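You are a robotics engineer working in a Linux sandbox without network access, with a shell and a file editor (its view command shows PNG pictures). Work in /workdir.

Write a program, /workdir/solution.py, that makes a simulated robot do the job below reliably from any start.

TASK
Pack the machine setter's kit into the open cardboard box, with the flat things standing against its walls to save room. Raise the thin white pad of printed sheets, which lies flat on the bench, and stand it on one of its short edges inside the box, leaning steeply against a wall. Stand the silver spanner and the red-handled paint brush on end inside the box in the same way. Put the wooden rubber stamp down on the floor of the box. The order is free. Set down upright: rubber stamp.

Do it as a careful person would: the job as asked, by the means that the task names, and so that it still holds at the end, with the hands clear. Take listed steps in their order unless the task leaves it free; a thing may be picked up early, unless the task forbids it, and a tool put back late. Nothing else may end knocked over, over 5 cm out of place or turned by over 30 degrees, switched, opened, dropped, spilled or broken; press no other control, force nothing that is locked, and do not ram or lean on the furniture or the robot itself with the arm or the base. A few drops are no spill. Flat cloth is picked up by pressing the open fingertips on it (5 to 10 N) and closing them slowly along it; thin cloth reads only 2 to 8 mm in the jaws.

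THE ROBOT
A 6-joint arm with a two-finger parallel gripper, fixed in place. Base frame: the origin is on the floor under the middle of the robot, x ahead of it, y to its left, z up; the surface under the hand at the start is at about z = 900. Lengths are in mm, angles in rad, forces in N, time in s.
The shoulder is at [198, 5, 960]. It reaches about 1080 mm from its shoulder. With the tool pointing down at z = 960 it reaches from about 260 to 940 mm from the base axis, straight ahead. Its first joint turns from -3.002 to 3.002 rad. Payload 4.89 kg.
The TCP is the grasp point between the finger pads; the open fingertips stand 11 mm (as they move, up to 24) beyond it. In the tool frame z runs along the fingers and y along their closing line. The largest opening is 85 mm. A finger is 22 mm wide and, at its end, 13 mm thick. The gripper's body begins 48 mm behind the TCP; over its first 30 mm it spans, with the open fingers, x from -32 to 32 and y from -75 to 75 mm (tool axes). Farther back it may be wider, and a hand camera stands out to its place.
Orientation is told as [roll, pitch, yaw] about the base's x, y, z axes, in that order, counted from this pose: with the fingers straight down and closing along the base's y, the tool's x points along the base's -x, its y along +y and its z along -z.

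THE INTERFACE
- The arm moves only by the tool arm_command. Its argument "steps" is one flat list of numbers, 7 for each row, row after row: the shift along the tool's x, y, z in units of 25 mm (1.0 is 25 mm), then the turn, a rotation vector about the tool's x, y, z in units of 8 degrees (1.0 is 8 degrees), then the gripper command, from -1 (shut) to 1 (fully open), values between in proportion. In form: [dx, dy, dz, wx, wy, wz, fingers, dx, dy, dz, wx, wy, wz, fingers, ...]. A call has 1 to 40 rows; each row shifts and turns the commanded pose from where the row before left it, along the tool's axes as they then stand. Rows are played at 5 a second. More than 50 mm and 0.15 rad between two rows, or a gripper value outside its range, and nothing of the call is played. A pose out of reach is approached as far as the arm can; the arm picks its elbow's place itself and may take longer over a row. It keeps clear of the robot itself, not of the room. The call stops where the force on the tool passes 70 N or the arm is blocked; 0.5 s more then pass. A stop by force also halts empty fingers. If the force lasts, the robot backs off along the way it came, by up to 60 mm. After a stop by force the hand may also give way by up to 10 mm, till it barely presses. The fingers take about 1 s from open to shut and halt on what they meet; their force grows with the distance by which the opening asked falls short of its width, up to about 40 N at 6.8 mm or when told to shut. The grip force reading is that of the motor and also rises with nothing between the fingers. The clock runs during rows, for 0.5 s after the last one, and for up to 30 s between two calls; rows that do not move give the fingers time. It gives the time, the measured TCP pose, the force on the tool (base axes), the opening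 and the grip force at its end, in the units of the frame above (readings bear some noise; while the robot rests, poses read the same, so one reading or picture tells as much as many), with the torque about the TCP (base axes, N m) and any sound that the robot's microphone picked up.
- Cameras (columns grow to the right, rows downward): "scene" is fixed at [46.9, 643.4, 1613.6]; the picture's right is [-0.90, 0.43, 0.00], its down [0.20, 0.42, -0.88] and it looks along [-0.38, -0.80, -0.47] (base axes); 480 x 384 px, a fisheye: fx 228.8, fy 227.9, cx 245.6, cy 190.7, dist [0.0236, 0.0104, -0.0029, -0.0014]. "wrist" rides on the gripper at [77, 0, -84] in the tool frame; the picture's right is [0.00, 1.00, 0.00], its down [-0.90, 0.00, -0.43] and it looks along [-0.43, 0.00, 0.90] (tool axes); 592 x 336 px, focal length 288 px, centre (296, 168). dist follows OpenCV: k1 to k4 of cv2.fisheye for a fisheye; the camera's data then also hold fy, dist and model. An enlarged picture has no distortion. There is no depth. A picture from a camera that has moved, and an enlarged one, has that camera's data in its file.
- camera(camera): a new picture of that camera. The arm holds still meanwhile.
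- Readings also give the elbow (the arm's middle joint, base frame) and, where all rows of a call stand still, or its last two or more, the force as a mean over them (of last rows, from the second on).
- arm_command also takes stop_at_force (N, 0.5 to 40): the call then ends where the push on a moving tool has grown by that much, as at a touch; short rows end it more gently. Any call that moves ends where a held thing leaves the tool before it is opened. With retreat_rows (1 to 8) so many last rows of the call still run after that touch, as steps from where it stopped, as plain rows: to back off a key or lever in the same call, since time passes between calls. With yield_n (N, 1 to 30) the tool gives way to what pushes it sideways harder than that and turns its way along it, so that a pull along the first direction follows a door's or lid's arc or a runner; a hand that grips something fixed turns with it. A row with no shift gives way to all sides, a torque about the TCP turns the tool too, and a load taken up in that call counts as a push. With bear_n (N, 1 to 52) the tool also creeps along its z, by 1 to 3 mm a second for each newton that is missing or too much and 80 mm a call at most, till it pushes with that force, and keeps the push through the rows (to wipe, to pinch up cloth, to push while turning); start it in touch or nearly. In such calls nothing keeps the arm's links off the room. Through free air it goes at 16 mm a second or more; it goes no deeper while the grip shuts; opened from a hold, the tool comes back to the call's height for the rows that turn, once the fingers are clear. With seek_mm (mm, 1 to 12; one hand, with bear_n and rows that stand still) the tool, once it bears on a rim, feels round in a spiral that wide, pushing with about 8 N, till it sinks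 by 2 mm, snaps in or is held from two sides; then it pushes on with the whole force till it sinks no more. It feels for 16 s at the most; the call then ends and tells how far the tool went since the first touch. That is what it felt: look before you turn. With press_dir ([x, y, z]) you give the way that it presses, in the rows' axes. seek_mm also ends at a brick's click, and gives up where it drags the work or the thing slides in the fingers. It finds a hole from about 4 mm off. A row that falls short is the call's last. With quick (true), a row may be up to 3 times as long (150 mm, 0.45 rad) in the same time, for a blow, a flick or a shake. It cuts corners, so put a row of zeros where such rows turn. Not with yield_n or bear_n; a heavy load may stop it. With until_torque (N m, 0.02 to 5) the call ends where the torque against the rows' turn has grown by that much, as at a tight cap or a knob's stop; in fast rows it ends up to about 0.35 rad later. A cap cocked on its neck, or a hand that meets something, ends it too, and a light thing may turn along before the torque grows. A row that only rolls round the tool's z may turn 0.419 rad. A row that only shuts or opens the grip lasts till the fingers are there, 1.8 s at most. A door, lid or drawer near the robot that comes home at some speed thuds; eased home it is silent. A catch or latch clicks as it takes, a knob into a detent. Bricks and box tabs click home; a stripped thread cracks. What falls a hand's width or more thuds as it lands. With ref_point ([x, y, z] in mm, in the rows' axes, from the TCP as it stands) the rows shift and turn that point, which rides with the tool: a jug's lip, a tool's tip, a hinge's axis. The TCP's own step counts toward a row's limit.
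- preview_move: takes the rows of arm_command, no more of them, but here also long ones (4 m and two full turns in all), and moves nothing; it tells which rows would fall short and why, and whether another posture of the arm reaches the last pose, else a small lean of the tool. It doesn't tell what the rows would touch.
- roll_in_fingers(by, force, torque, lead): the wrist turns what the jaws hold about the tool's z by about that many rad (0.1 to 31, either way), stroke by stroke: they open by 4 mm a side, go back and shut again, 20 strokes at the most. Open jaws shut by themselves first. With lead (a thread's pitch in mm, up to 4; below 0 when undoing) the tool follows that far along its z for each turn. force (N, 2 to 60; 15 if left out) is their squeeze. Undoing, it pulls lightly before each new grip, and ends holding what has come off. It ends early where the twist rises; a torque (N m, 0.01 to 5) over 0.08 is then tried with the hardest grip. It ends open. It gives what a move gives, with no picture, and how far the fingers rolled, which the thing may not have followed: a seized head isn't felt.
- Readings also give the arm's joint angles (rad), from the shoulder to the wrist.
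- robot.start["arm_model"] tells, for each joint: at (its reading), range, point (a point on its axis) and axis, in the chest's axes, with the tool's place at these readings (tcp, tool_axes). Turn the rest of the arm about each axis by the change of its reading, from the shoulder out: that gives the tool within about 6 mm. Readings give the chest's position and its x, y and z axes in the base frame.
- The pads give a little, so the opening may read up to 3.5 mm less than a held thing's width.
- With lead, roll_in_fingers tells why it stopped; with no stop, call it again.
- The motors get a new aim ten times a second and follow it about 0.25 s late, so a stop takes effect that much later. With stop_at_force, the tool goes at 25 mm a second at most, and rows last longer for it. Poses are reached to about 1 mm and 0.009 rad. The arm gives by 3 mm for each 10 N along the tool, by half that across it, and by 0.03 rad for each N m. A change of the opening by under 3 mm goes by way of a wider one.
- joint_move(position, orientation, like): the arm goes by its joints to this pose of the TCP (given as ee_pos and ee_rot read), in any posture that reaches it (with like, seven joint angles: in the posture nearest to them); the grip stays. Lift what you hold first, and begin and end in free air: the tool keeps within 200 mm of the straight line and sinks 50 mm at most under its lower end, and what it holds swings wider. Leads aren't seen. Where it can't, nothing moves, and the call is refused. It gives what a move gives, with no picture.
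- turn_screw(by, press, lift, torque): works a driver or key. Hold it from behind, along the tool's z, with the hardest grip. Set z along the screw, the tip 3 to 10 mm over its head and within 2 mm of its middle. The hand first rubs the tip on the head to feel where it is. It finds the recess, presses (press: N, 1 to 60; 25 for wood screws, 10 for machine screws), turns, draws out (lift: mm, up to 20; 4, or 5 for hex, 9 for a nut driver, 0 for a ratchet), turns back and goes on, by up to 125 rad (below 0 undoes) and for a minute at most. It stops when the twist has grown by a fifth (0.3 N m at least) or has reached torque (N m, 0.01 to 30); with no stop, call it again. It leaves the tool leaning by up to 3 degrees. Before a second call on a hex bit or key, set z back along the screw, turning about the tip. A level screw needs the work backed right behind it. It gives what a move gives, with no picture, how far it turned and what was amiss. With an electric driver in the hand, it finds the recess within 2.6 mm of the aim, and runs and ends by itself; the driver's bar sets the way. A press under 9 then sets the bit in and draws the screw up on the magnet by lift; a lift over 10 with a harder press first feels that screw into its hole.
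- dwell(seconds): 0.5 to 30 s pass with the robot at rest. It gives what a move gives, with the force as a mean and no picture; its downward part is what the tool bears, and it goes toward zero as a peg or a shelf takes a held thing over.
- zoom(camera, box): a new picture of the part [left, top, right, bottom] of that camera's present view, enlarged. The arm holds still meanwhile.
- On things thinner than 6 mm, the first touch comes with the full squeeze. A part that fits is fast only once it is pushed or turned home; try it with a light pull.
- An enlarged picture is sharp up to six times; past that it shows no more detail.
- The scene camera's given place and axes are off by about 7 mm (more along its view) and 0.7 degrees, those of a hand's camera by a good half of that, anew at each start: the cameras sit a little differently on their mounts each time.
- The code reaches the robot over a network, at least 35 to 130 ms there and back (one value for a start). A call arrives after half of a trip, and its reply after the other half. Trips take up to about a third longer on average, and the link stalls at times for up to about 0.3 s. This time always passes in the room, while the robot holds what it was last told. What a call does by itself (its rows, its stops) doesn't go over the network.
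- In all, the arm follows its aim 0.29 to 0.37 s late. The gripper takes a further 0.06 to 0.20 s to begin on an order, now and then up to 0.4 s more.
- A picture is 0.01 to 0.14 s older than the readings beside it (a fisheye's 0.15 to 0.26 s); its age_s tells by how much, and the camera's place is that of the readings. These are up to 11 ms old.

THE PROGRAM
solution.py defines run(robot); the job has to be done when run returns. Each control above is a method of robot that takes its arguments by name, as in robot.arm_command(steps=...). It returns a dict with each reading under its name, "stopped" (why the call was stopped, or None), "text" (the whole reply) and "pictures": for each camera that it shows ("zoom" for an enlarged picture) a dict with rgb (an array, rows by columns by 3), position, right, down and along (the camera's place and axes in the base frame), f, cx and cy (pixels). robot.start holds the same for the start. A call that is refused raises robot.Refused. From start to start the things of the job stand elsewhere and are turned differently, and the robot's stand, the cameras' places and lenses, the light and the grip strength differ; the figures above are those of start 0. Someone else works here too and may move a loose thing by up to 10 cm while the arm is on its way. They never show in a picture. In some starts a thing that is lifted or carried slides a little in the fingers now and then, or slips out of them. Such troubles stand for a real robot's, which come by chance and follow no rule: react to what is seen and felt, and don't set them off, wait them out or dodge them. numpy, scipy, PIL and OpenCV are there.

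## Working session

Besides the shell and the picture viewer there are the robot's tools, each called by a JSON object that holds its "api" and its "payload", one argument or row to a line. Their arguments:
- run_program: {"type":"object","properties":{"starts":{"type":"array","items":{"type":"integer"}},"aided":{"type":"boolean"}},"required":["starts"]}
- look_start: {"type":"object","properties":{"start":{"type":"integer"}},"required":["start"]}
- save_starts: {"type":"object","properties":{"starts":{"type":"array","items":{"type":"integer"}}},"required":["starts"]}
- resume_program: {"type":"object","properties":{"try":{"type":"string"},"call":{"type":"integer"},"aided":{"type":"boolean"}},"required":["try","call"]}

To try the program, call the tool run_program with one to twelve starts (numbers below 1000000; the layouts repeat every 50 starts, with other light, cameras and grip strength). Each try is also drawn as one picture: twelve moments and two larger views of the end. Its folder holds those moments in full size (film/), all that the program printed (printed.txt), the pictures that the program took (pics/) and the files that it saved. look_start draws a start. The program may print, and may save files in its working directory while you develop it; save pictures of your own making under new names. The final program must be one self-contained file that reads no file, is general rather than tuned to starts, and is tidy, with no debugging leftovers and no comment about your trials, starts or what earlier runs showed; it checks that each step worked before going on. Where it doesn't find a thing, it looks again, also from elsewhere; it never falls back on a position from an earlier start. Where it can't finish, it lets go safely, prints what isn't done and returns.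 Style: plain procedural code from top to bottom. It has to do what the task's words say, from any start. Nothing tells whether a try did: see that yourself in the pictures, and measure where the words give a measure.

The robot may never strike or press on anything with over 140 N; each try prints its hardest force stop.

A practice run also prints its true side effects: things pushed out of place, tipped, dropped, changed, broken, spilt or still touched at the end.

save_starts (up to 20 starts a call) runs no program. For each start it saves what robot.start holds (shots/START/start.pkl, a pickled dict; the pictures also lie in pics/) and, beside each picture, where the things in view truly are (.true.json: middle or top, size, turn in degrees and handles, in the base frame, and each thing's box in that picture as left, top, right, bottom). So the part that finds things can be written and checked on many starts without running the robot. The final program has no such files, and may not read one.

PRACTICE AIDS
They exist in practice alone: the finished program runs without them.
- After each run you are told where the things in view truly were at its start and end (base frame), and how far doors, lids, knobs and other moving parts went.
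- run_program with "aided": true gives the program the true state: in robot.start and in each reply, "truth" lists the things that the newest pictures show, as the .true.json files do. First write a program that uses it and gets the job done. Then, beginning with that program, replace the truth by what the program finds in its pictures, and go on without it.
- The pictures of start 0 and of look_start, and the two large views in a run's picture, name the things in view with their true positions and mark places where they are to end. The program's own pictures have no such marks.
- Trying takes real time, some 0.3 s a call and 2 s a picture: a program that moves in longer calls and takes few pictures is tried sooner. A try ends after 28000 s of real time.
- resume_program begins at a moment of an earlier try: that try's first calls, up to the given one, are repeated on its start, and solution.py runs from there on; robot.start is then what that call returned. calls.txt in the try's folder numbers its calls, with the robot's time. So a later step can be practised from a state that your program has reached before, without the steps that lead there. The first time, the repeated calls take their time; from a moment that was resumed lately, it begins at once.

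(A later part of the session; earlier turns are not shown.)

```bash
cd /workdir && cat src/d_1know.py src/d_2plan.py
```

```text
# ---------------------------------------------------------------- keeping track of the bench

def on_bench(points, margin=0.0):
    depth, along = np.moveaxis(within(job.bench, points)[..., :2], -1, 0)
    return (depth > margin) & (along > job.bench_ends[0] + margin) & (along < job.bench_ends[1] - margin)


def map_clutter():
    """Keep of the surveyed points those that belong to neither the box nor the kit, as columns on the bench."""
    keep = from_box(job.points) > 6
    for name, T in job.things.items():
        balls = moved_balls(T, thing_balls(name))
        gaps, nearest = cKDTree(balls[:, :2]).query(job.points[:, :2])
        keep &= gaps - balls[nearest, 3] > 11
    job.points = job.points[keep]
    cells = np.unique(np.round(job.points / [4, 4, 8]), axis=0) * [4, 4, 8]
    columns = np.vstack([cells - drop * EZ for drop in range(0, 190, 8)])
    job.clutter = cKDTree(np.unique(columns[columns[:, 2] > BENCH_Z], axis=0))


def spot(name, views, middle, half):
    """The pose of a thing of the kit on the bench within `half` of the frame `middle`, or None."""
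    masks = [beside_box(view) for view in views]
    if name == "stamp":
        def allowed(point):
            return on_bench(point, -10) and np.all(np.abs(within(middle, point)[:2]) < np.add(half, 20))
        woods = [warmth(blur(log_colour(view), 0.7)) for view in views]
        likeness, T = match_stamp(views, masks, woods, BENCH_Z, allowed, STAMP_RESTS)
    else:
        plane = flat_pose(*middle[:2, 3], BENCH_Z + FACE_Z[name], yaw_of(middle))
        likeness, _, T = match(name, views, plane, half, masks)[0]
        T[2, 3] = BENCH_Z + SIZE[name][2] / 2
    log("spot", name, likeness, T)
    return T if likeness > SURE[name] else None


def spot_box(views, middle, half):
    likeness, _, T = match("box", views, flat_pose(*middle[:2, 3], RIM_Z, yaw_of(middle)), half)[0]
    log("spot", "box", likeness, T)
    if likeness < SURE["box"]:
        return None
    return flat_pose(*T[:2, 3], BENCH_Z, yaw_of(middle) + wrap(2 * (yaw_of(T) - yaw_of(middle))) / 2)


def whole_bench():
    return job.bench @ pose([260, job.bench_ends.mean(), 0]), (260, np.ptp(job.bench_ends) / 2)


def survey():
    """Find the bench, the box, the kit and the clutter."""
    job.gap = SHUT
    for azimuth in (0, 0.5, -0.5):
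        views = [sweep_to(620 * heading(azimuth), -6 * DEG)]
        if find_bench(views):
            break
    else:
        raise Setback("the bench was not found")
    job.box = None
    for shift in (0, 45):
        views += survey_views(shift)
        calibrate(views)
        balance_white(views)
        for view in views:
            view.free = hand_free(view, SHUT)
        find_bench(views)
        job.box = spot_box(views, *whole_bench())
        if job.box is not None:
            break
    else:
        raise Setback("the box was not found")
    for name in SIZE:
        T = spot(name, views, *whole_bench())
        if T is not None:
            job.things[name] = T
    points = surface_points(views, [beside_box(view) for view in views])
    points = points[(points[:, 2] > BENCH_Z + 10) & on_bench(points, -12)]
    job.points = points[cKDTree(points).query(points, 14)[0][:, -1] < 9]
    map_clutter()


def look_at(target, height, square=None, aside=np.zeros(3)):
    """A picture of a point from about so high above it, if possible with the picture's top along `square`."""
    inward = unit((ARM_BASE - target) * [1, 1, 0])
    plans = []
    for lower, nearer, top in product((0, 40, 80), (0, 35, 100, 200, 300), np.arange(12) * np.pi / 6):
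        top = top + (0 if square is None else square)
        goal = camera_pose(target + aside + (height - lower) * EZ + nearer * inward, target, heading(top), 9 * DEG)
        Q = joints_for(goal[None])
        if Q is not None:
            askew = 0 if square is None else abs(np.sin(top - square))
            cost = lower / 10 + nearer / 8 + 7 * askew + 1.5 * np.linalg.norm(Q[0] - job.joints)
            plans.append((cost, [([goal], job.width, job.held, job.grip if job.held else None)], goal))
    goal = best_plan(plans, 15, 30)
    if goal is None:
        raise Setback("there is no place to look from")
    travel(goal)
    return snap()


def check_box():
    """Look down into the box and bring its pose, and that of what is in it, up to date."""
    for height in (330, 330, 380):
        view = look_at(job.box[:3, 3] + (RIM_Z - BENCH_Z) * EZ, height, yaw_of(job.box) + np.pi / 2)
        box = spot_box([view], job.box, (130, 130))
        if box is not None:
            change, moved = box @ np.linalg.inv(job.box), np.linalg.norm(box[:2, 3] - job.box[:2, 3])
            job.things.update({name: change @ job.things[name] for name in job.packed})
            job.box = box
            if moved < 25:
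                return view
    raise Setback("the box was not found again")


def search(name):
    """Look for a thing round its last place, then all over the bench."""
    last = job.things.get(name)
    T = None
    if last is not None:
        T = spot(name, [look_at(last[:3, 3], 460)], last, (220, 220))
    if T is None:
        look_at(placed(job.bench, [[150, 500, 0]])[0], 520)
        T = spot(name, survey_views(job.dice.uniform(-45, 45)), *whole_bench())
    if T is None:
        raise Setback(f"the {name} was not found")
    job.things[name] = T
    map_clutter()


def look_again(name):
    """Look at a thing from just over it; tells whether it is still about where it was thought to be."""
    last = job.things[name]
    T = spot(name, [snap()], last, (60, 60))
    if T is None:
        search(name)
        return False
    if name in ("pad", "stamp") and T[:3, 0] @ last[:3, 0] < 0 and T[2, 2] > 0.9:
        T = T @ pose([0, 0, 0], turn(EZ, np.pi))
    job.things[name] = T
    return np.linalg.norm(T[:3, 3] - last[:3, 3]) < 12 and T[:3, 0] @ last[:3, 0] > (0.9 if name == "stamp" else 0.99)


# ---------------------------------------------------------------- planning

def slanted(toward, tilt, camera_up=True):
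    """Tool axes that lean `tilt` from straight down toward a level direction, with the fingers level."""
    side = np.cross(EZ, toward)
    return tool_axes(toward * np.sin(tilt) - EZ * np.cos(tilt), -side if camera_up else side)


def side_grasp(name, at, end, tilt, camera_up):
    """The tool's pose in the frame of the spanner or the brush, its fingertips astride it on the bench."""
    corner = [-11 if camera_up else 11, 0, tip_z(open_for(name, at))]
    return tool_at(np.array([at, 0, -SIZE[name][2] / 2]), corner, slanted(end * EX, tilt * DEG, camera_up))


def grasps(name, for_box):
    """Ways to grip a thing, to put it into the box or just to shift it: (cost, kind, tool pose in its frame)."""
    if name == "stamp":
        for tilt, azimuth in product((0, 18, 30) if for_box else (0, 20, 32, 42, 52, 62), np.arange(24) * np.pi / 12):
            askew = abs(np.sin(azimuth))
            grasp = tool_at(KNOB_Z * EZ, [0, 0, -1], slanted(heading(azimuth), tilt * DEG))
            yield tilt / 6 + 3 * askew, (tilt, round(askew)), grasp
    elif for_box:
        for (end, at, cost), tilt in product(HOLDS[name], (40, 33, 47)):
            yield cost + abs(tilt - 40) / 2, (end, tilt), side_grasp(name, at, end, tilt, True)
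    else:
        for (rank, at), end, tilt in product(enumerate(BALANCE[name]), (1, -1), (0, 15, 30)):
            yield 5 * rank + tilt / 5, None, side_grasp(name, at + end * 11 * (tilt == 0) * -1, end, tilt, True)


def open_for(name, x):
    return 62.0 if name == "stamp" else 2 * half_width(name, x) + 25


def wall_spots():
    """Places at the foot of the box's walls: (outward direction, point, whether the wall is a long one, offset)."""
    for wall in range(4):
        out = heading(yaw_of(job.box) + wall * np.pi / 2)
        middle = job.box[:3, 3] + out * BOX_HALF[wall % 2] + (FLOOR_Z - BENCH_Z) * EZ
        for offset in (0, 15, -15, 30, -30, 42, -42) if wall % 2 else (0, 12, -12):
            yield out, middle + offset * np.cross(EZ, out), wall % 2 == 1, offset


def leaning(name, foot, out, lean, end=1, face=1):
    """The pose of a thing that stands on its `end` with its lower edge at `foot`, leaning outward."""
    up, inward = EZ * np.cos(lean) + out * np.sin(lean), EZ * np.sin(lean) - out * np.cos(lean)
    axes = np.column_stack([-end * up, np.cross(face * inward, -end * up), face * inward])
    return pose(foot + up * SIZE[name][0] / 2 + inward * SIZE[name][2] / 2, axes)


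def plan_stand(grip, least):
    """Where to set the stamp down: tool poses from over the box to the floor."""
    plans = []
    for x, y, yaw in product((0, 20, -20, 40, -40), (0, 15, -15), np.arange(24) * np.pi / 12):
        T = job.box @ flat_pose(x, y, FLOOR_Z - BENCH_Z + SIZE["stamp"][2] / 2, yaw)
        low = T @ np.linalg.inv(grip)
        way = [shifted(low, 225 * EZ), low]
        cost = abs(x) / 8 + abs(y) / 3 + 6 * abs(np.sin(yaw))
        plans.append((cost, [(way, 55, "stamp", grip, True)], SimpleNamespace(way=way, rest=T)))
    return best_plan(plans, least)


def plan_lean(name, grip, least):
    """Where to lean the spanner or the brush: tool poses from over the box to the wall, and away again."""
    end = np.sign(grip[:3, 0] @ grip[:3, 3])
    reach = min(SIZE[name][0] * np.sin(LEAN), (RIM_Z - FLOOR_Z) * np.tan(LEAN))
    gap = 2 * half_width(name, np.linalg.inv(grip)[0, 3]) + 14
    plans = []
    for out, point, long_wall, offset in wall_spots():
        rest = leaning(name, point - out * (reach + 2.5), out, LEAN, end)
        low = rest @ np.linalg.inv(grip)
        clear = -out * (14 if SIZE[name][0] < RIM_Z - FLOOR_Z else 5)
        way = [shifted(low, 225 * EZ + clear), shifted(low, 20 * EZ + clear), shifted(low, 9 * EZ), low]
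        back = shifted(low, -28 * low[:3, 2])
        away = [low, back, shifted(back, 130 * EZ)]
        cost = abs(offset) / 10 + (0 if long_wall else 4) + crowding(point, 110)
        plans.append((cost, [(way, gap, name, grip, True), (away, gap, name, None, True)],
                      SimpleNamespace(way=way, away=away, gap=gap, rest=rest, out=out)))
    return best_plan(plans, least)


def crowding(point, within_mm):
    """A cost for standing near what already leans in the box."""
    return sum(max(0, within_mm - np.linalg.norm(job.things[name][:2, 3] - point[:2])) / 3
               for name in job.packed if name != "stamp")


def tip_over(foot, out, side):
    """Tool poses in which the inner finger tips the pad from leaning inward to past upright, and withdraws."""
    axes = tool_axes(out * np.sin(PAD_TILT) - EZ * np.cos(PAD_TILT), side * out)
    poses = []
    for share in np.linspace(0, 1, 8):
        lean = PAD_TILT - share * (PAD_TILT + 5.5 * DEG)
        tip = foot - 3 * out + (EZ * np.cos(lean) - out * np.sin(lean)) * (122 + 13 * share)
        poses.append(tool_at(tip, [0, -side * PAD_GAP / 2, tip_z(PAD_GAP)], axes))
    return poses + [shifted(poses[-1], 25 * EZ), shifted(poses[-1], 130 * EZ)]


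def plan_pad(grip, least):
    """Where to lean the pad: it goes down tilted away from the wall, which leaves room for the hand."""
    plans = []
    for (out, point, long_wall, offset), side in product(wall_spots(), (1, -1)):
        foot = point - PAD_FOOT * out
        axes = tool_axes(out * np.sin(PAD_TILT) - EZ * np.cos(PAD_TILT), side * out)
        low = tool_at(foot + EZ, placed(grip, [[SIZE["pad"][0] / 2, 0, 0]])[0], axes)
        way = [shifted(low, 225 * EZ - 10 * out), shifted(low, 12 * EZ), low]
        rest = leaning("pad", foot + 3 * out, out, np.arcsin((PAD_FOOT - 3) / SIZE["pad"][0]))
        cost = abs(offset) / 10 + (6 if long_wall else 0) + crowding(point, 110)
        legs = [(way, PAD_GAP, "pad", grip, True), (tip_over(foot, out, side), PAD_GAP, "pad", None, True)]
        plans.append((cost, legs, SimpleNamespace(way=way, rest=rest, out=out, side=side)))
    return best_plan(plans, least)


def plan_place(name, grip, least):
    if name == "stamp":
        return plan_stand(grip, least)
    return plan_pad(grip, least) if name == "pad" else plan_lean(name, grip, least)


def plan_grasp(name, T, least, dearest=np.inf, for_box=True):
    """The best tool pose, in the thing's frame, that can take it at T and also put it where it is to go."""
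    plans = []
    for cost, kind, grasp in grasps(name, for_box):
        gap = open_for(name, grasp[0, 3])
        legs = [([T @ grasp, shifted(T @ grasp, HOVER * EZ)], gap, name, np.linalg.inv(grasp), True)]
        if cost <= dearest:
            plans.append((cost, legs, (kind, grasp)))
    while (choice := best_plan(plans, least)) is not None:
        if not for_box or plan_place(name, np.linalg.inv(choice[1]), min(least, 7)) is not None:
            return choice[1]
        plans = [plan for plan in plans if plan[2][0] != choice[0]]
    return None


def plan_set_down(name, grip, choosy=True):
    """Where on the bench to put a held thing, if choosy so that it can be taken well from there."""
    gap = open_for(name, np.linalg.inv(grip)[0, 3])
    for _, goal in open_places(name):
        low = goal @ np.linalg.inv(grip)
        way = [shifted(low, HOVER * EZ), low]
        if free_place(name, goal) and room_along(way, gap, name, grip, True) > 12:
            if not choosy or plan_grasp(name, goal, 16, 5) is not None:
                return SimpleNamespace(way=way, gap=gap, rest=goal)
    return None


def presses(name):
    """Ways to put both fingertips on a flat thing: (cost, tool pose in the thing's frame)."""
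    top, across = (3 * EZ, EX) if name == "pad" else (EZ, EY)
    for tilt, side, camera_up in product((0, 15, 28), (1, -1), (True, False)):
        if tilt or camera_up:
            edge = 0 if tilt == 0 else -11 if camera_up else 11
            axes = slanted(side * across, tilt * DEG, camera_up)
            yield tilt / 4 + (0 if camera_up else 8), tool_at(top, [edge, 0, tip_z(PRESS_GAP)], axes)


def pinch_way(T, side):
    """Tool poses that bring the jaws round the pad's overhanging end and raise it into line with them."""
    along = T[:3, 0]
    z, up = along * np.cos(PINCH) - EZ * np.sin(PINCH), along * np.sin(PINCH) + EZ * np.cos(PINCH)
    axes, length = tool_axes(z, side * up), SIZE["pad"][0]
    far_end = T[:3, 3] + along * length / 2 - 3 * EZ
    poses = []
    for share in np.linspace(0, 1, 6):
        slope = share * (PINCH - 5.5 * DEG)
        near_end = far_end - length * (along * np.cos(slope) - EZ * np.sin(slope))
        poses.append(tool_at(near_end, [0, side * (5 * (1 - share) - PINCH_GAP / 2), tip_z(PINCH_GAP) - 28], axes))
    back = shifted(poses[0], -45 * z)
    return [shifted(back, 90 * EZ), back] + poses


def pad_grip(side):
    return pose([0, 0, 73.5], np.column_stack([EZ, side * EX, side * EY]))


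def plan_pinch(T, least):
    """The tool's way to pinch the pad where it lies, with the pad's x pointing onto the bench; or None."""
    plans = []
    for side in (1, -1):
        way = pinch_way(T, side)
        lifted = shifted(way[-1], 40 * EZ + 40 * T[:3, 0])
        legs = [(way, PINCH_GAP, "pad", None, True), ([way[-1], lifted], 6, "pad", pad_grip(side), True)]
        plans.append((0, legs, SimpleNamespace(way=way, lifted=lifted, grip=pad_grip(side))))
    return best_plan(plans, least)


def open_places(name, on_edge=False):
    """Poses for a thing along the front of the bench or over its edge, nearest first, with their cost."""
    T, z = job.things[name], SIZE[name][2] / 2
    alongs = np.arange(job.bench_ends[0] + 120, job.bench_ends[1] - 120, 35)
    if on_edge:
        goals = [(abs(yaw) / 4, flat_pose(26 * np.cos(yaw * DEG), along, z, (yaw + flip) * DEG))
                 for along, yaw, flip in product(alongs, (0, 15, -15, 25, -25), (0, 180))]
    else:
        goals = [(cost, flat_pose(depth, along, z, yaw)) for (depth, cost), along, yaw
                 in product(((100, 3), (150, 0), (200, 0)), alongs[::2], np.arange(12) * np.pi / 6)]
    goals = [(cost, job.bench @ goal) for cost, goal in goals]
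    goals = [(cost + np.linalg.norm(goal[:3, 3] - T[:3, 3]) / 30 + 3 * abs(wrap(yaw_of(goal) - yaw_of(T))), goal)
             for cost, goal in goals if np.any(np.abs(within(job.box, goal[:3, 3])[:2]) > BOX_HALF + 90)]
    return sorted(goals, key=lambda entry: entry[0])


def bench_room(name, poses):
    """For each of these poses of a thing, its distance from the box, the clutter and the rest of the kit."""
    balls = thing_balls(name)
    points = placed(poses, balls[:, :3])
    return (np.minimum(from_box(points), from_others(points, name)) - balls[:, 3]).min(-1)


def free_place(name, T):
    return bench_room(name, T[None])[0] > 25


def inward_pad(T):
    return T if T[:3, 0] @ job.bench[:3, 0] > 0 else T @ pose([0, 0, 0], turn(EZ, np.pi))


def slides_freely(name, stations):
    room = bench_room(name, line(stations))
    return np.all(room >= np.minimum(room[0] - 1.5 + np.arange(len(room)), 12))


def plan_slide(name, least):
    """How to slide a thing to where it can be taken: (tool pose in its frame, its poses on the way), or None."""
    T = job.things[name]
    usable = [(cost, press) for cost, press in presses(name)
              if room_along([T @ press, shifted(T @ press, HOVER * EZ)], PRESS_GAP, name, None, True) >= least]
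    for _, goal in open_places(name, name == "pad")[:260] if usable else []:
        ways = [[T, goal]] + [[T, pose(T[:3, 3] + share * (goal[:3, 3] - T[:3, 3]), axes), goal]
                              for share, axes in ((0.6, T[:3, :3]), (0.0, goal[:3, :3]))]
        ways = [way for way in ways if slides_freely(name, way)]
        if not ways:
            continue
        if name == "pad":
            if plan_pinch(inward_pad(goal), least + 8) is None:
                continue
        elif plan_grasp(name, goal, least + 8, 5) is None:
            continue
        plans = [(cost + 2 * len(way), [(list(line(way) @ press) + [shifted(goal @ press, 130 * EZ)], PRESS_GAP, name, None, True)],
                  (press, way)) for (cost, press), way in product(usable, ways)]
        choice = best_plan(plans, least)
        if choice is not None:
            return choice
    return None


def overhangs(T):
    """Whether the pad lies with one end far enough over the edge to be pinched."""
    slant = abs(T[:3, 0] @ job.bench[:3, 0])
    return slant > 0.85 and 8 < within(job.bench, T[:3, 3])[0] / slant < 34


def next_move(name):
    """What to do next with a thing on the bench: (kind of move, its plan), or None if the hand has no room."""
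    T = job.things[name]
    for least, dearest in ((10, 8), (4, np.inf)):
        if name == "pad":
            if overhangs(T) and (plan := plan_pinch(inward_pad(T), least)) is not None:
                return "pinch", plan
        elif (grasp := plan_grasp(name, T, least, dearest)) is not None:
            return "take", grasp
        elif (grasp := plan_grasp(name, T, least, for_box=False)) is not None:
            if plan_set_down(name, np.linalg.inv(grasp)) is not None:
                return "shift", grasp
        if name in ("pad", "spanner") and (plan := plan_slide(name, least)) is not None:
            return "slide", plan
    return None
```

```bash
cd /workdir && cat src/d_3act.py src/x_dev.py src/dv.py src/t7.py
```

```text
# ---------------------------------------------------------------- handling

def lowest_tip():
    """The height of the lowest corner of the fingertips."""
    return placed(job.tool, block((-11, 11), (-job.width / 2, job.width / 2), [tip_z(job.width)]))[:, 2].min()


def touch_down(goal, level):
    """Bring the fingertips down on a surface; tells whether it was at the expected level."""
    go(shifted(goal, 22 * EZ))
    if play(line([job.aim, shifted(goal, 4 * EZ)], 4.0)[1:], stop_at_force=4) is None:
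        feel_down(9)
    log("touch", lowest_tip() - level)
    return abs(lowest_tip() - level) < 2.5


def rise(by):
    """Go straight up by as much of this as the arm can."""
    for height in np.linspace(by, by / 4, 4):
        if joints_for(shifted(job.aim, height * EZ)[None]) is not None:
            return go(shifted(job.aim, height * EZ))


def slide(name, press, way):
    """Slide a flat thing along the bench under the fingertips."""
    job.gap = PRESS_GAP
    travel(shifted(job.things[name] @ press, HOVER * EZ))
    if not look_again(name):
        return
    start = job.things[name]
    if touch_down(start @ press, BENCH_Z + 6):
        play([job.aim] * 4, bear_n=12, press_dir=list(-job.aim[2, :3]))
        poses = line([start] + way[1:], 10, 0.05)[1:] @ press
        poses[:, 2, 3] = job.aim[2, 3]
        for first in range(0, len(poses), 40):
            if play(poses[first:first + 40], bear_n=12, press_dir=list(-job.aim[2, :3])):
                break
        job.things[name] = job.tool @ np.linalg.inv(press)
    go(shifted(job.aim, 12 * EZ), step=5)
    rise(120)
    look_again(name)


def take(name, grasp):
    """Grip the stamp, the spanner or the brush and lift it; tells whether it is in the hand."""
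    job.gap = open_for(name, grasp[0, 3])
    travel(shifted(job.things[name] @ grasp, HOVER * EZ))
    if not look_again(name):
        return False
    goal = job.things[name] @ grasp
    if name == "stamp":
        width = 2 * KNOB_RADIUS
        there = play(line([job.aim, goal], 6)[1:], stop_at_force=4) is None
    else:
        width = job.gap - 25
        there = touch_down(goal, BENCH_Z)
        go(shifted(job.aim, (0.7 - (tip_z(width) - tip_z(job.gap)) * goal[2, 2]) * EZ))
    gap = job.gap
    if there:
        set_gap(SHUT, 8)
        log("shut", job.width, width)
    if not there or abs(job.width - width) > 6:
        set_gap(gap)
        rise(HOVER)
        look_again(name)
        return False
    job.held, job.held_width, job.grip = name, job.width, np.linalg.inv(job.tool) @ job.things[name]
    log("held", snap())
    go(shifted(job.aim, 15 * EZ), step=5)
    go(shifted(job.aim, (HOVER - 15) * EZ), step=12)
    log("lifted", snap())
    return True


def pinch(plan):
    """Pinch the pad's overhanging end and lift it; tells whether it is in the hand."""
    job.gap = PINCH_GAP
    travel(plan.way[0])
    go(plan.way[1])
    log("prepinch", snap())
    go(plan.way[2], step=8)
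    go(*plan.way[3:], step=6)
    set_gap(SHUT, 4)
    log("shut", job.width, 6)
    if abs(job.width - SIZE["pad"][2]) > 3:
        set_gap(PINCH_GAP, 6)
        go(*plan.way[::-1], step=10)
        search("pad")
        return False
    job.held, job.held_width, job.grip = "pad", job.width, plan.grip
    log("held", snap())
    go(plan.lifted, step=10)
    log("lifted", snap())
    return True


def pick_up(name):
    """Get a thing from the bench into the hand, moving it to a better place first where that is needed."""
    if name not in job.things:
        search(name)
    for _ in range(8):
        move = next_move(name)
        if move is None:
            raise Setback(f"the hand has no room to take the {name}")
        kind, plan = move
        log("move", name, kind)
        if kind == "slide":
            slide(name, *plan)
        elif pinch(plan) if kind == "pinch" else take(name, plan):
            if kind != "shift":
                return
            set_down(name)
    raise Setback(f"the {name} could not be gripped")


def set_down(name):
    """Put the held thing down on the bench."""
    plan = plan_set_down(name, job.grip) or plan_set_down(name, job.grip, False)
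    if plan is None:
        raise Setback(f"the bench has no room for the {name}")
    travel(plan.way[0])
    go(shifted(plan.way[1], 8 * EZ), step=12)
    feel_down(14, 2.0)
    if name != "stamp":
        go(shifted(job.aim, 0.7 * EZ))
    let_go(plan.gap, 6)
    job.things[name] = plan.rest
    rise(HOVER)


def let_go(gap, pace=3.0):
    job.things[job.held], job.held = job.tool @ job.grip, None
    set_gap(gap, pace)


def put_in(name):
    """Carry the held thing into the box and leave it there."""
    plan = plan_place(name, job.grip, 10) or plan_place(name, job.grip, 3)
    if plan is None:
        raise Setback(f"the box has no room for the {name}")
    travel(plan.way[0])
    log("over", snap())
    go(*plan.way[1:-1], shifted(plan.way[-1], 8 * EZ))
    touched = feel_down(22, 2.0)
    log("floor", touched, job.tool[2, 3] - plan.way[-1][2, 3], snap())
    if name == "stamp":
        let_go(55)
        go(plan.way[0])
    elif name == "pad":
        foot = job.tool[:3, 3] + job.tool[:3, 2] * (FLOOR_Z + 1 - job.tool[2, 3]) / job.tool[2, 2]
        foot[2] = FLOOR_Z
        let_go(PAD_GAP)
        poses = tip_over(foot, plan.out, plan.side)
        go(*poses[1:-1], step=5)
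        go(poses[-1])
    else:
        let_go(plan.gap)
        go(shifted(job.aim, plan.away[1][:3, 3] - plan.away[0][:3, 3]), step=10)
        go(plan.away[2])
    job.things[name] = plan.rest
    job.packed.append(name)


def run(robot):
    job.__dict__.update(robot=robot, camera_fix=np.eye(4), calibrated=False, cast=0, held=None, things={}, packed=[],
                        gap=OPEN, dice=np.random.default_rng(1))
    note(robot.start)
    job.aim = job.tool
    survey()
    check_box()
    for name in ("stamp", "brush", "spanner", "pad"):
        for _ in range(3):
            try:
                pick_up(name)
                put_in(name)
                job.gap = OPEN
                check_box()
                break
            except Setback as setback:
                log("setback", name, str(setback), snap())
                if job.held and holding():
                    return
                if job.held:
                    job.things[name], job.held = job.tool @ job.grip, None
                    job.things[name] = flat_pose(*job.things[name][:2, 3], BENCH_Z, 0)
                    try:
                        rise(100)
                        search(name)
                    except Setback as setback:
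                        log("setback", name, str(setback))
                        break


# ---- development wrapper
import pickle, time, traceback
NAMES={"pad of moulding recipe sheets":"pad","open cardboard box":"box","carton":"floor","spanner":"spanner","paint brush":"brush","rubber stamp":"stamp"}
DEV=SimpleNamespace(views=[],truth={},lines=[],others={},n=0)
def tp(t): return np.array(t.get('centre',t.get('top')),float)
def snap():
    r=job.robot.camera(camera="wrist"); v=view_of(r["pictures"]["wrist"]); v.truth=r.get('truth'); v.width=job.width
    v.n=len(DEV.views); DEV.views.append(v); v.held=job.held; v.grip=getattr(job,'grip',None); v.box=getattr(job,'box',None); v.things=dict(job.things); v.packed=list(job.packed)
    v.tr={}
    for t in v.truth or []:
        k=NAMES.get(t['name'])
        if k:
            old=DEV.truth.get(k); DEV.truth[k]=t; v.tr[k]=t
            if old is not None and k!=job.held and k!='floor' and np.linalg.norm(tp(t)-tp(old))>2.5: log('MOVED',k,tp(old),old.get('yaw'),'->',tp(t),t.get('yaw'),'tilt',t.get('tilt'),'pic',v.n)
    return v
def fmt(a):
    if isinstance(a,SimpleNamespace):
        s=f'pic{a.n} w={a.width}'
        t=a.tr.get(a.held)
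        if t: s+=f" inhand {within(a.tool,tp(t)).round(1)} model {a.grip[:3,3].round(1)} tilt {t.get('tilt')} z {t.get('foot_top_z')}"
        return s
    if isinstance(a,np.ndarray): return str(a.round(1)) if a.shape!=(4,4) else f'[{a[0,3]:.1f} {a[1,3]:.1f} {a[2,3]:.1f} y{np.degrees(yaw_of(a)):.1f}]'
    if isinstance(a,(float,np.floating)): return f'{a:.2f}'
    return str(a)
def log(*a):
    s=' '.join(fmt(x) for x in a)
    if a[0]=='spot' and a[3] is not None:
        t=DEV.truth.get('floor' if a[1]=='box' else a[1]); m=180 if a[1] in('box','stamp') else 360
        if t: s+=f" err {within(flat_pose(*tp(t),t['yaw']*DEG),a[3][:3,3])[:2].round(1)} {(np.degrees(yaw_of(a[3]))-t['yaw']+m/2)%m-m/2:.1f}"
        s+=f' pic{len(DEV.views)-1}'
    if a[0] in('move','over'): s+=f' call{DEV.n}'; pickle.dump(state(),open(f'state{DEV.n}.pkl','wb'))
    DEV.lines.append(f"{job.reply['t']:6.1f} {s}")
class Spy:
    def __init__(s,r): s.r=r; s.start=r.start; s.Refused=r.Refused
    def __getattr__(s,k):
        def f(**kw):
            DEV.n+=1; r=getattr(s.r,k)(**kw)
            if k=='arm_command':
                st=r.get('stopped'); snd=[v for kk,v in r.items() if 'sound' in kk and v]
                if (st and not('stop_at_force' in kw and 'grown' in st)) or snd: DEV.lines.append(f"{r['t']:6.1f} call{DEV.n} STOP {st} {snd} rows {len(kw['steps'])//7} p {r['ee_pos']}")
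                if not DEV.others: DEV.others=1; DEV.lines.append(str(list(r)))
                if r.get('truth') and job.held:
                    t=[t for t in r['truth'] if NAMES.get(t['name'])==job.held]
                    if t: DEV.lines.append(f"{r['t']:6.1f} live {t[0]}")
            return r
        return f
def state(): return {k:v for k,v in job.__dict__.items() if k not in('robot','reply','dbg')}
_run=run
def run(robot):
    t0=time.process_time(); robot=Spy(robot)
    try: _run(robot)
    except Exception: log('CRASH',traceback.format_exc())
    log('cpu',time.process_time()-t0)
    open('log.txt','w').write('\n'.join(DEV.lines)+'\n')
    st=state()
    pickle.dump(dict(views=DEV.views,job=st),open('dump.pkl','wb'))
    for l in DEV.lines:
        if 'CRASH' in l or 'setback' in l: print(l[-300:])
    print({k:(t.get('tilt'),t.get('foot_top_z')) for k,t in DEV.truth.items() if k in SIZE})
import sys,pickle,time
sys.path.insert(0,'/workdir/src')
import numpy as np, cv2
NAMES={"pad of moulding recipe sheets":"pad","open cardboard box":"box","carton":"floor","spanner":"spanner","paint brush":"brush","rubber stamp":"stamp"}
def load(n,job):
    d=pickle.load(open(f'/workdir/data/cal{n}.pkl','rb'))
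    job.__dict__.update(camera_fix=d['fix'],calibrated=True,things={},bench=d['bench'],bench_ends=d['ends'],width=0,held=None)
    import lib; lib.balance_white(d['views'])
    tr={}
    for v in d['views']:
        for t in v.truth or []:
            if t['name'] in NAMES: tr[NAMES[t['name']]]=t
    return d['views'],d['pts'],tr
def why(stations,gap,name=None,grip=None,touching=False):
    import lib as L
    Q=L.joints_for(L.line(stations))
    if Q is None: return 'unreachable'
    poses,corners=L.arm_frames(Q); spots=np.linspace(0,1,7)[:,None]
    links=[corners[:,i,None]*(1-spots)+corners[:,i+1,None]*spots for i in range(5)]
    hand,tips=L.hand_balls(gap),L.finger_balls(gap)
    if grip is not None: tips=np.vstack([tips,L.moved_balls(grip,L.thing_balls(name))])
    balls=np.vstack([tips,hand]); points=np.concatenate([L.placed(poses,balls[:,:3])]+links,1)
    radii=np.concatenate([balls[:,3],np.repeat([62,62,50,55,48],7)])
    out=[]
    for k,f in (('bench',L.from_bench(points)),('box',L.from_box(points)),('other',L.from_others(points,name))):
        f=f-radii
        if touching and k!='other': f[:,:len(tips)]=np.inf
        i,j=np.unravel_index(f.argmin(),f.shape)
        out.append((f[i,j],f"{k} {f[i,j]:.0f} row {i}/{len(Q)} {balls[j].round() if j<len(balls) else 'link%d'%((j-len(balls))//7)} at {L.within(L.job.bench,points[i,j]).round()}"))
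    return min(out)[1]+f' total {L.room_at(Q,gap,name,grip,touching).min():.0f}'
def setup(n):
    import lib as L; job=L.job
    views,pts,tr=load(n,job)
    t=tr.get('floor') or tr['box']; c=t.get('centre',t.get('top')); job.box=L.flat_pose(c[0],c[1],900,np.radians(t['yaw']))
    job.things={k:L.flat_pose(*tr[k]['centre'],np.radians(tr[k]['yaw'])) for k in L.SIZE}; job.packed=[]
    points=pts[(pts[:,2]>910)&L.on_bench(pts,-12)]; job.points=points[L.cKDTree(points).query(points,14)[0][:,-1]<9]
    job.points=job.points[(L.from_box(job.points)>25)&(np.abs(L.within(job.box,job.points)[:,:2])>L.BOX_HALF).any(1)]
    L.map_clutter()
    return views,tr
from dv import *
from lib import *
def d(T): return None if T is None else (round(T[0,3]), round(np.degrees(np.arccos(-T[2,2]))), 'up' if T[2,0]>=-1e-6 else 'down')
def b(w): return (*within(job.bench,w[:3,3])[:2].round().tolist(),round(np.degrees(wrap(yaw_of(w)-yaw_of(job.bench)))))
for n in sys.argv[1:]:
    setup(n)
    for name in ('stamp','brush','spanner','pad'):
        t0=time.time(); o=f'{n} {name} {b(job.things[name])} '
        for _ in range(3):
            m=next_move(name)
            if m is None: o+='NONE'; break
            k,p=m
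            if k=='slide': job.things[name]=p[1][-1]; o+=f'slide {d(p[0])} {len(p[1])} {b(p[1][-1])} '
            elif k=='shift': job.things[name]=plan_set_down(name,np.linalg.inv(p)).rest; o+=f'shift {d(p)} {b(job.things[name])} '
            else:
                grip=p.grip if k=='pinch' else np.linalg.inv(p); o+=f'{k} {d(p) if k=="take" else ""} '
                q=plan_place(name,grip,7) or plan_place(name,grip,3)
                o+=f'place {"NONE" if q is None else within(job.box,q.rest[:3,3])[:2].round()}'
                if q: job.things[name]=q.rest; job.packed.append(name)
                break
        print(o,round(time.time()-t0,1),flush=True)
```

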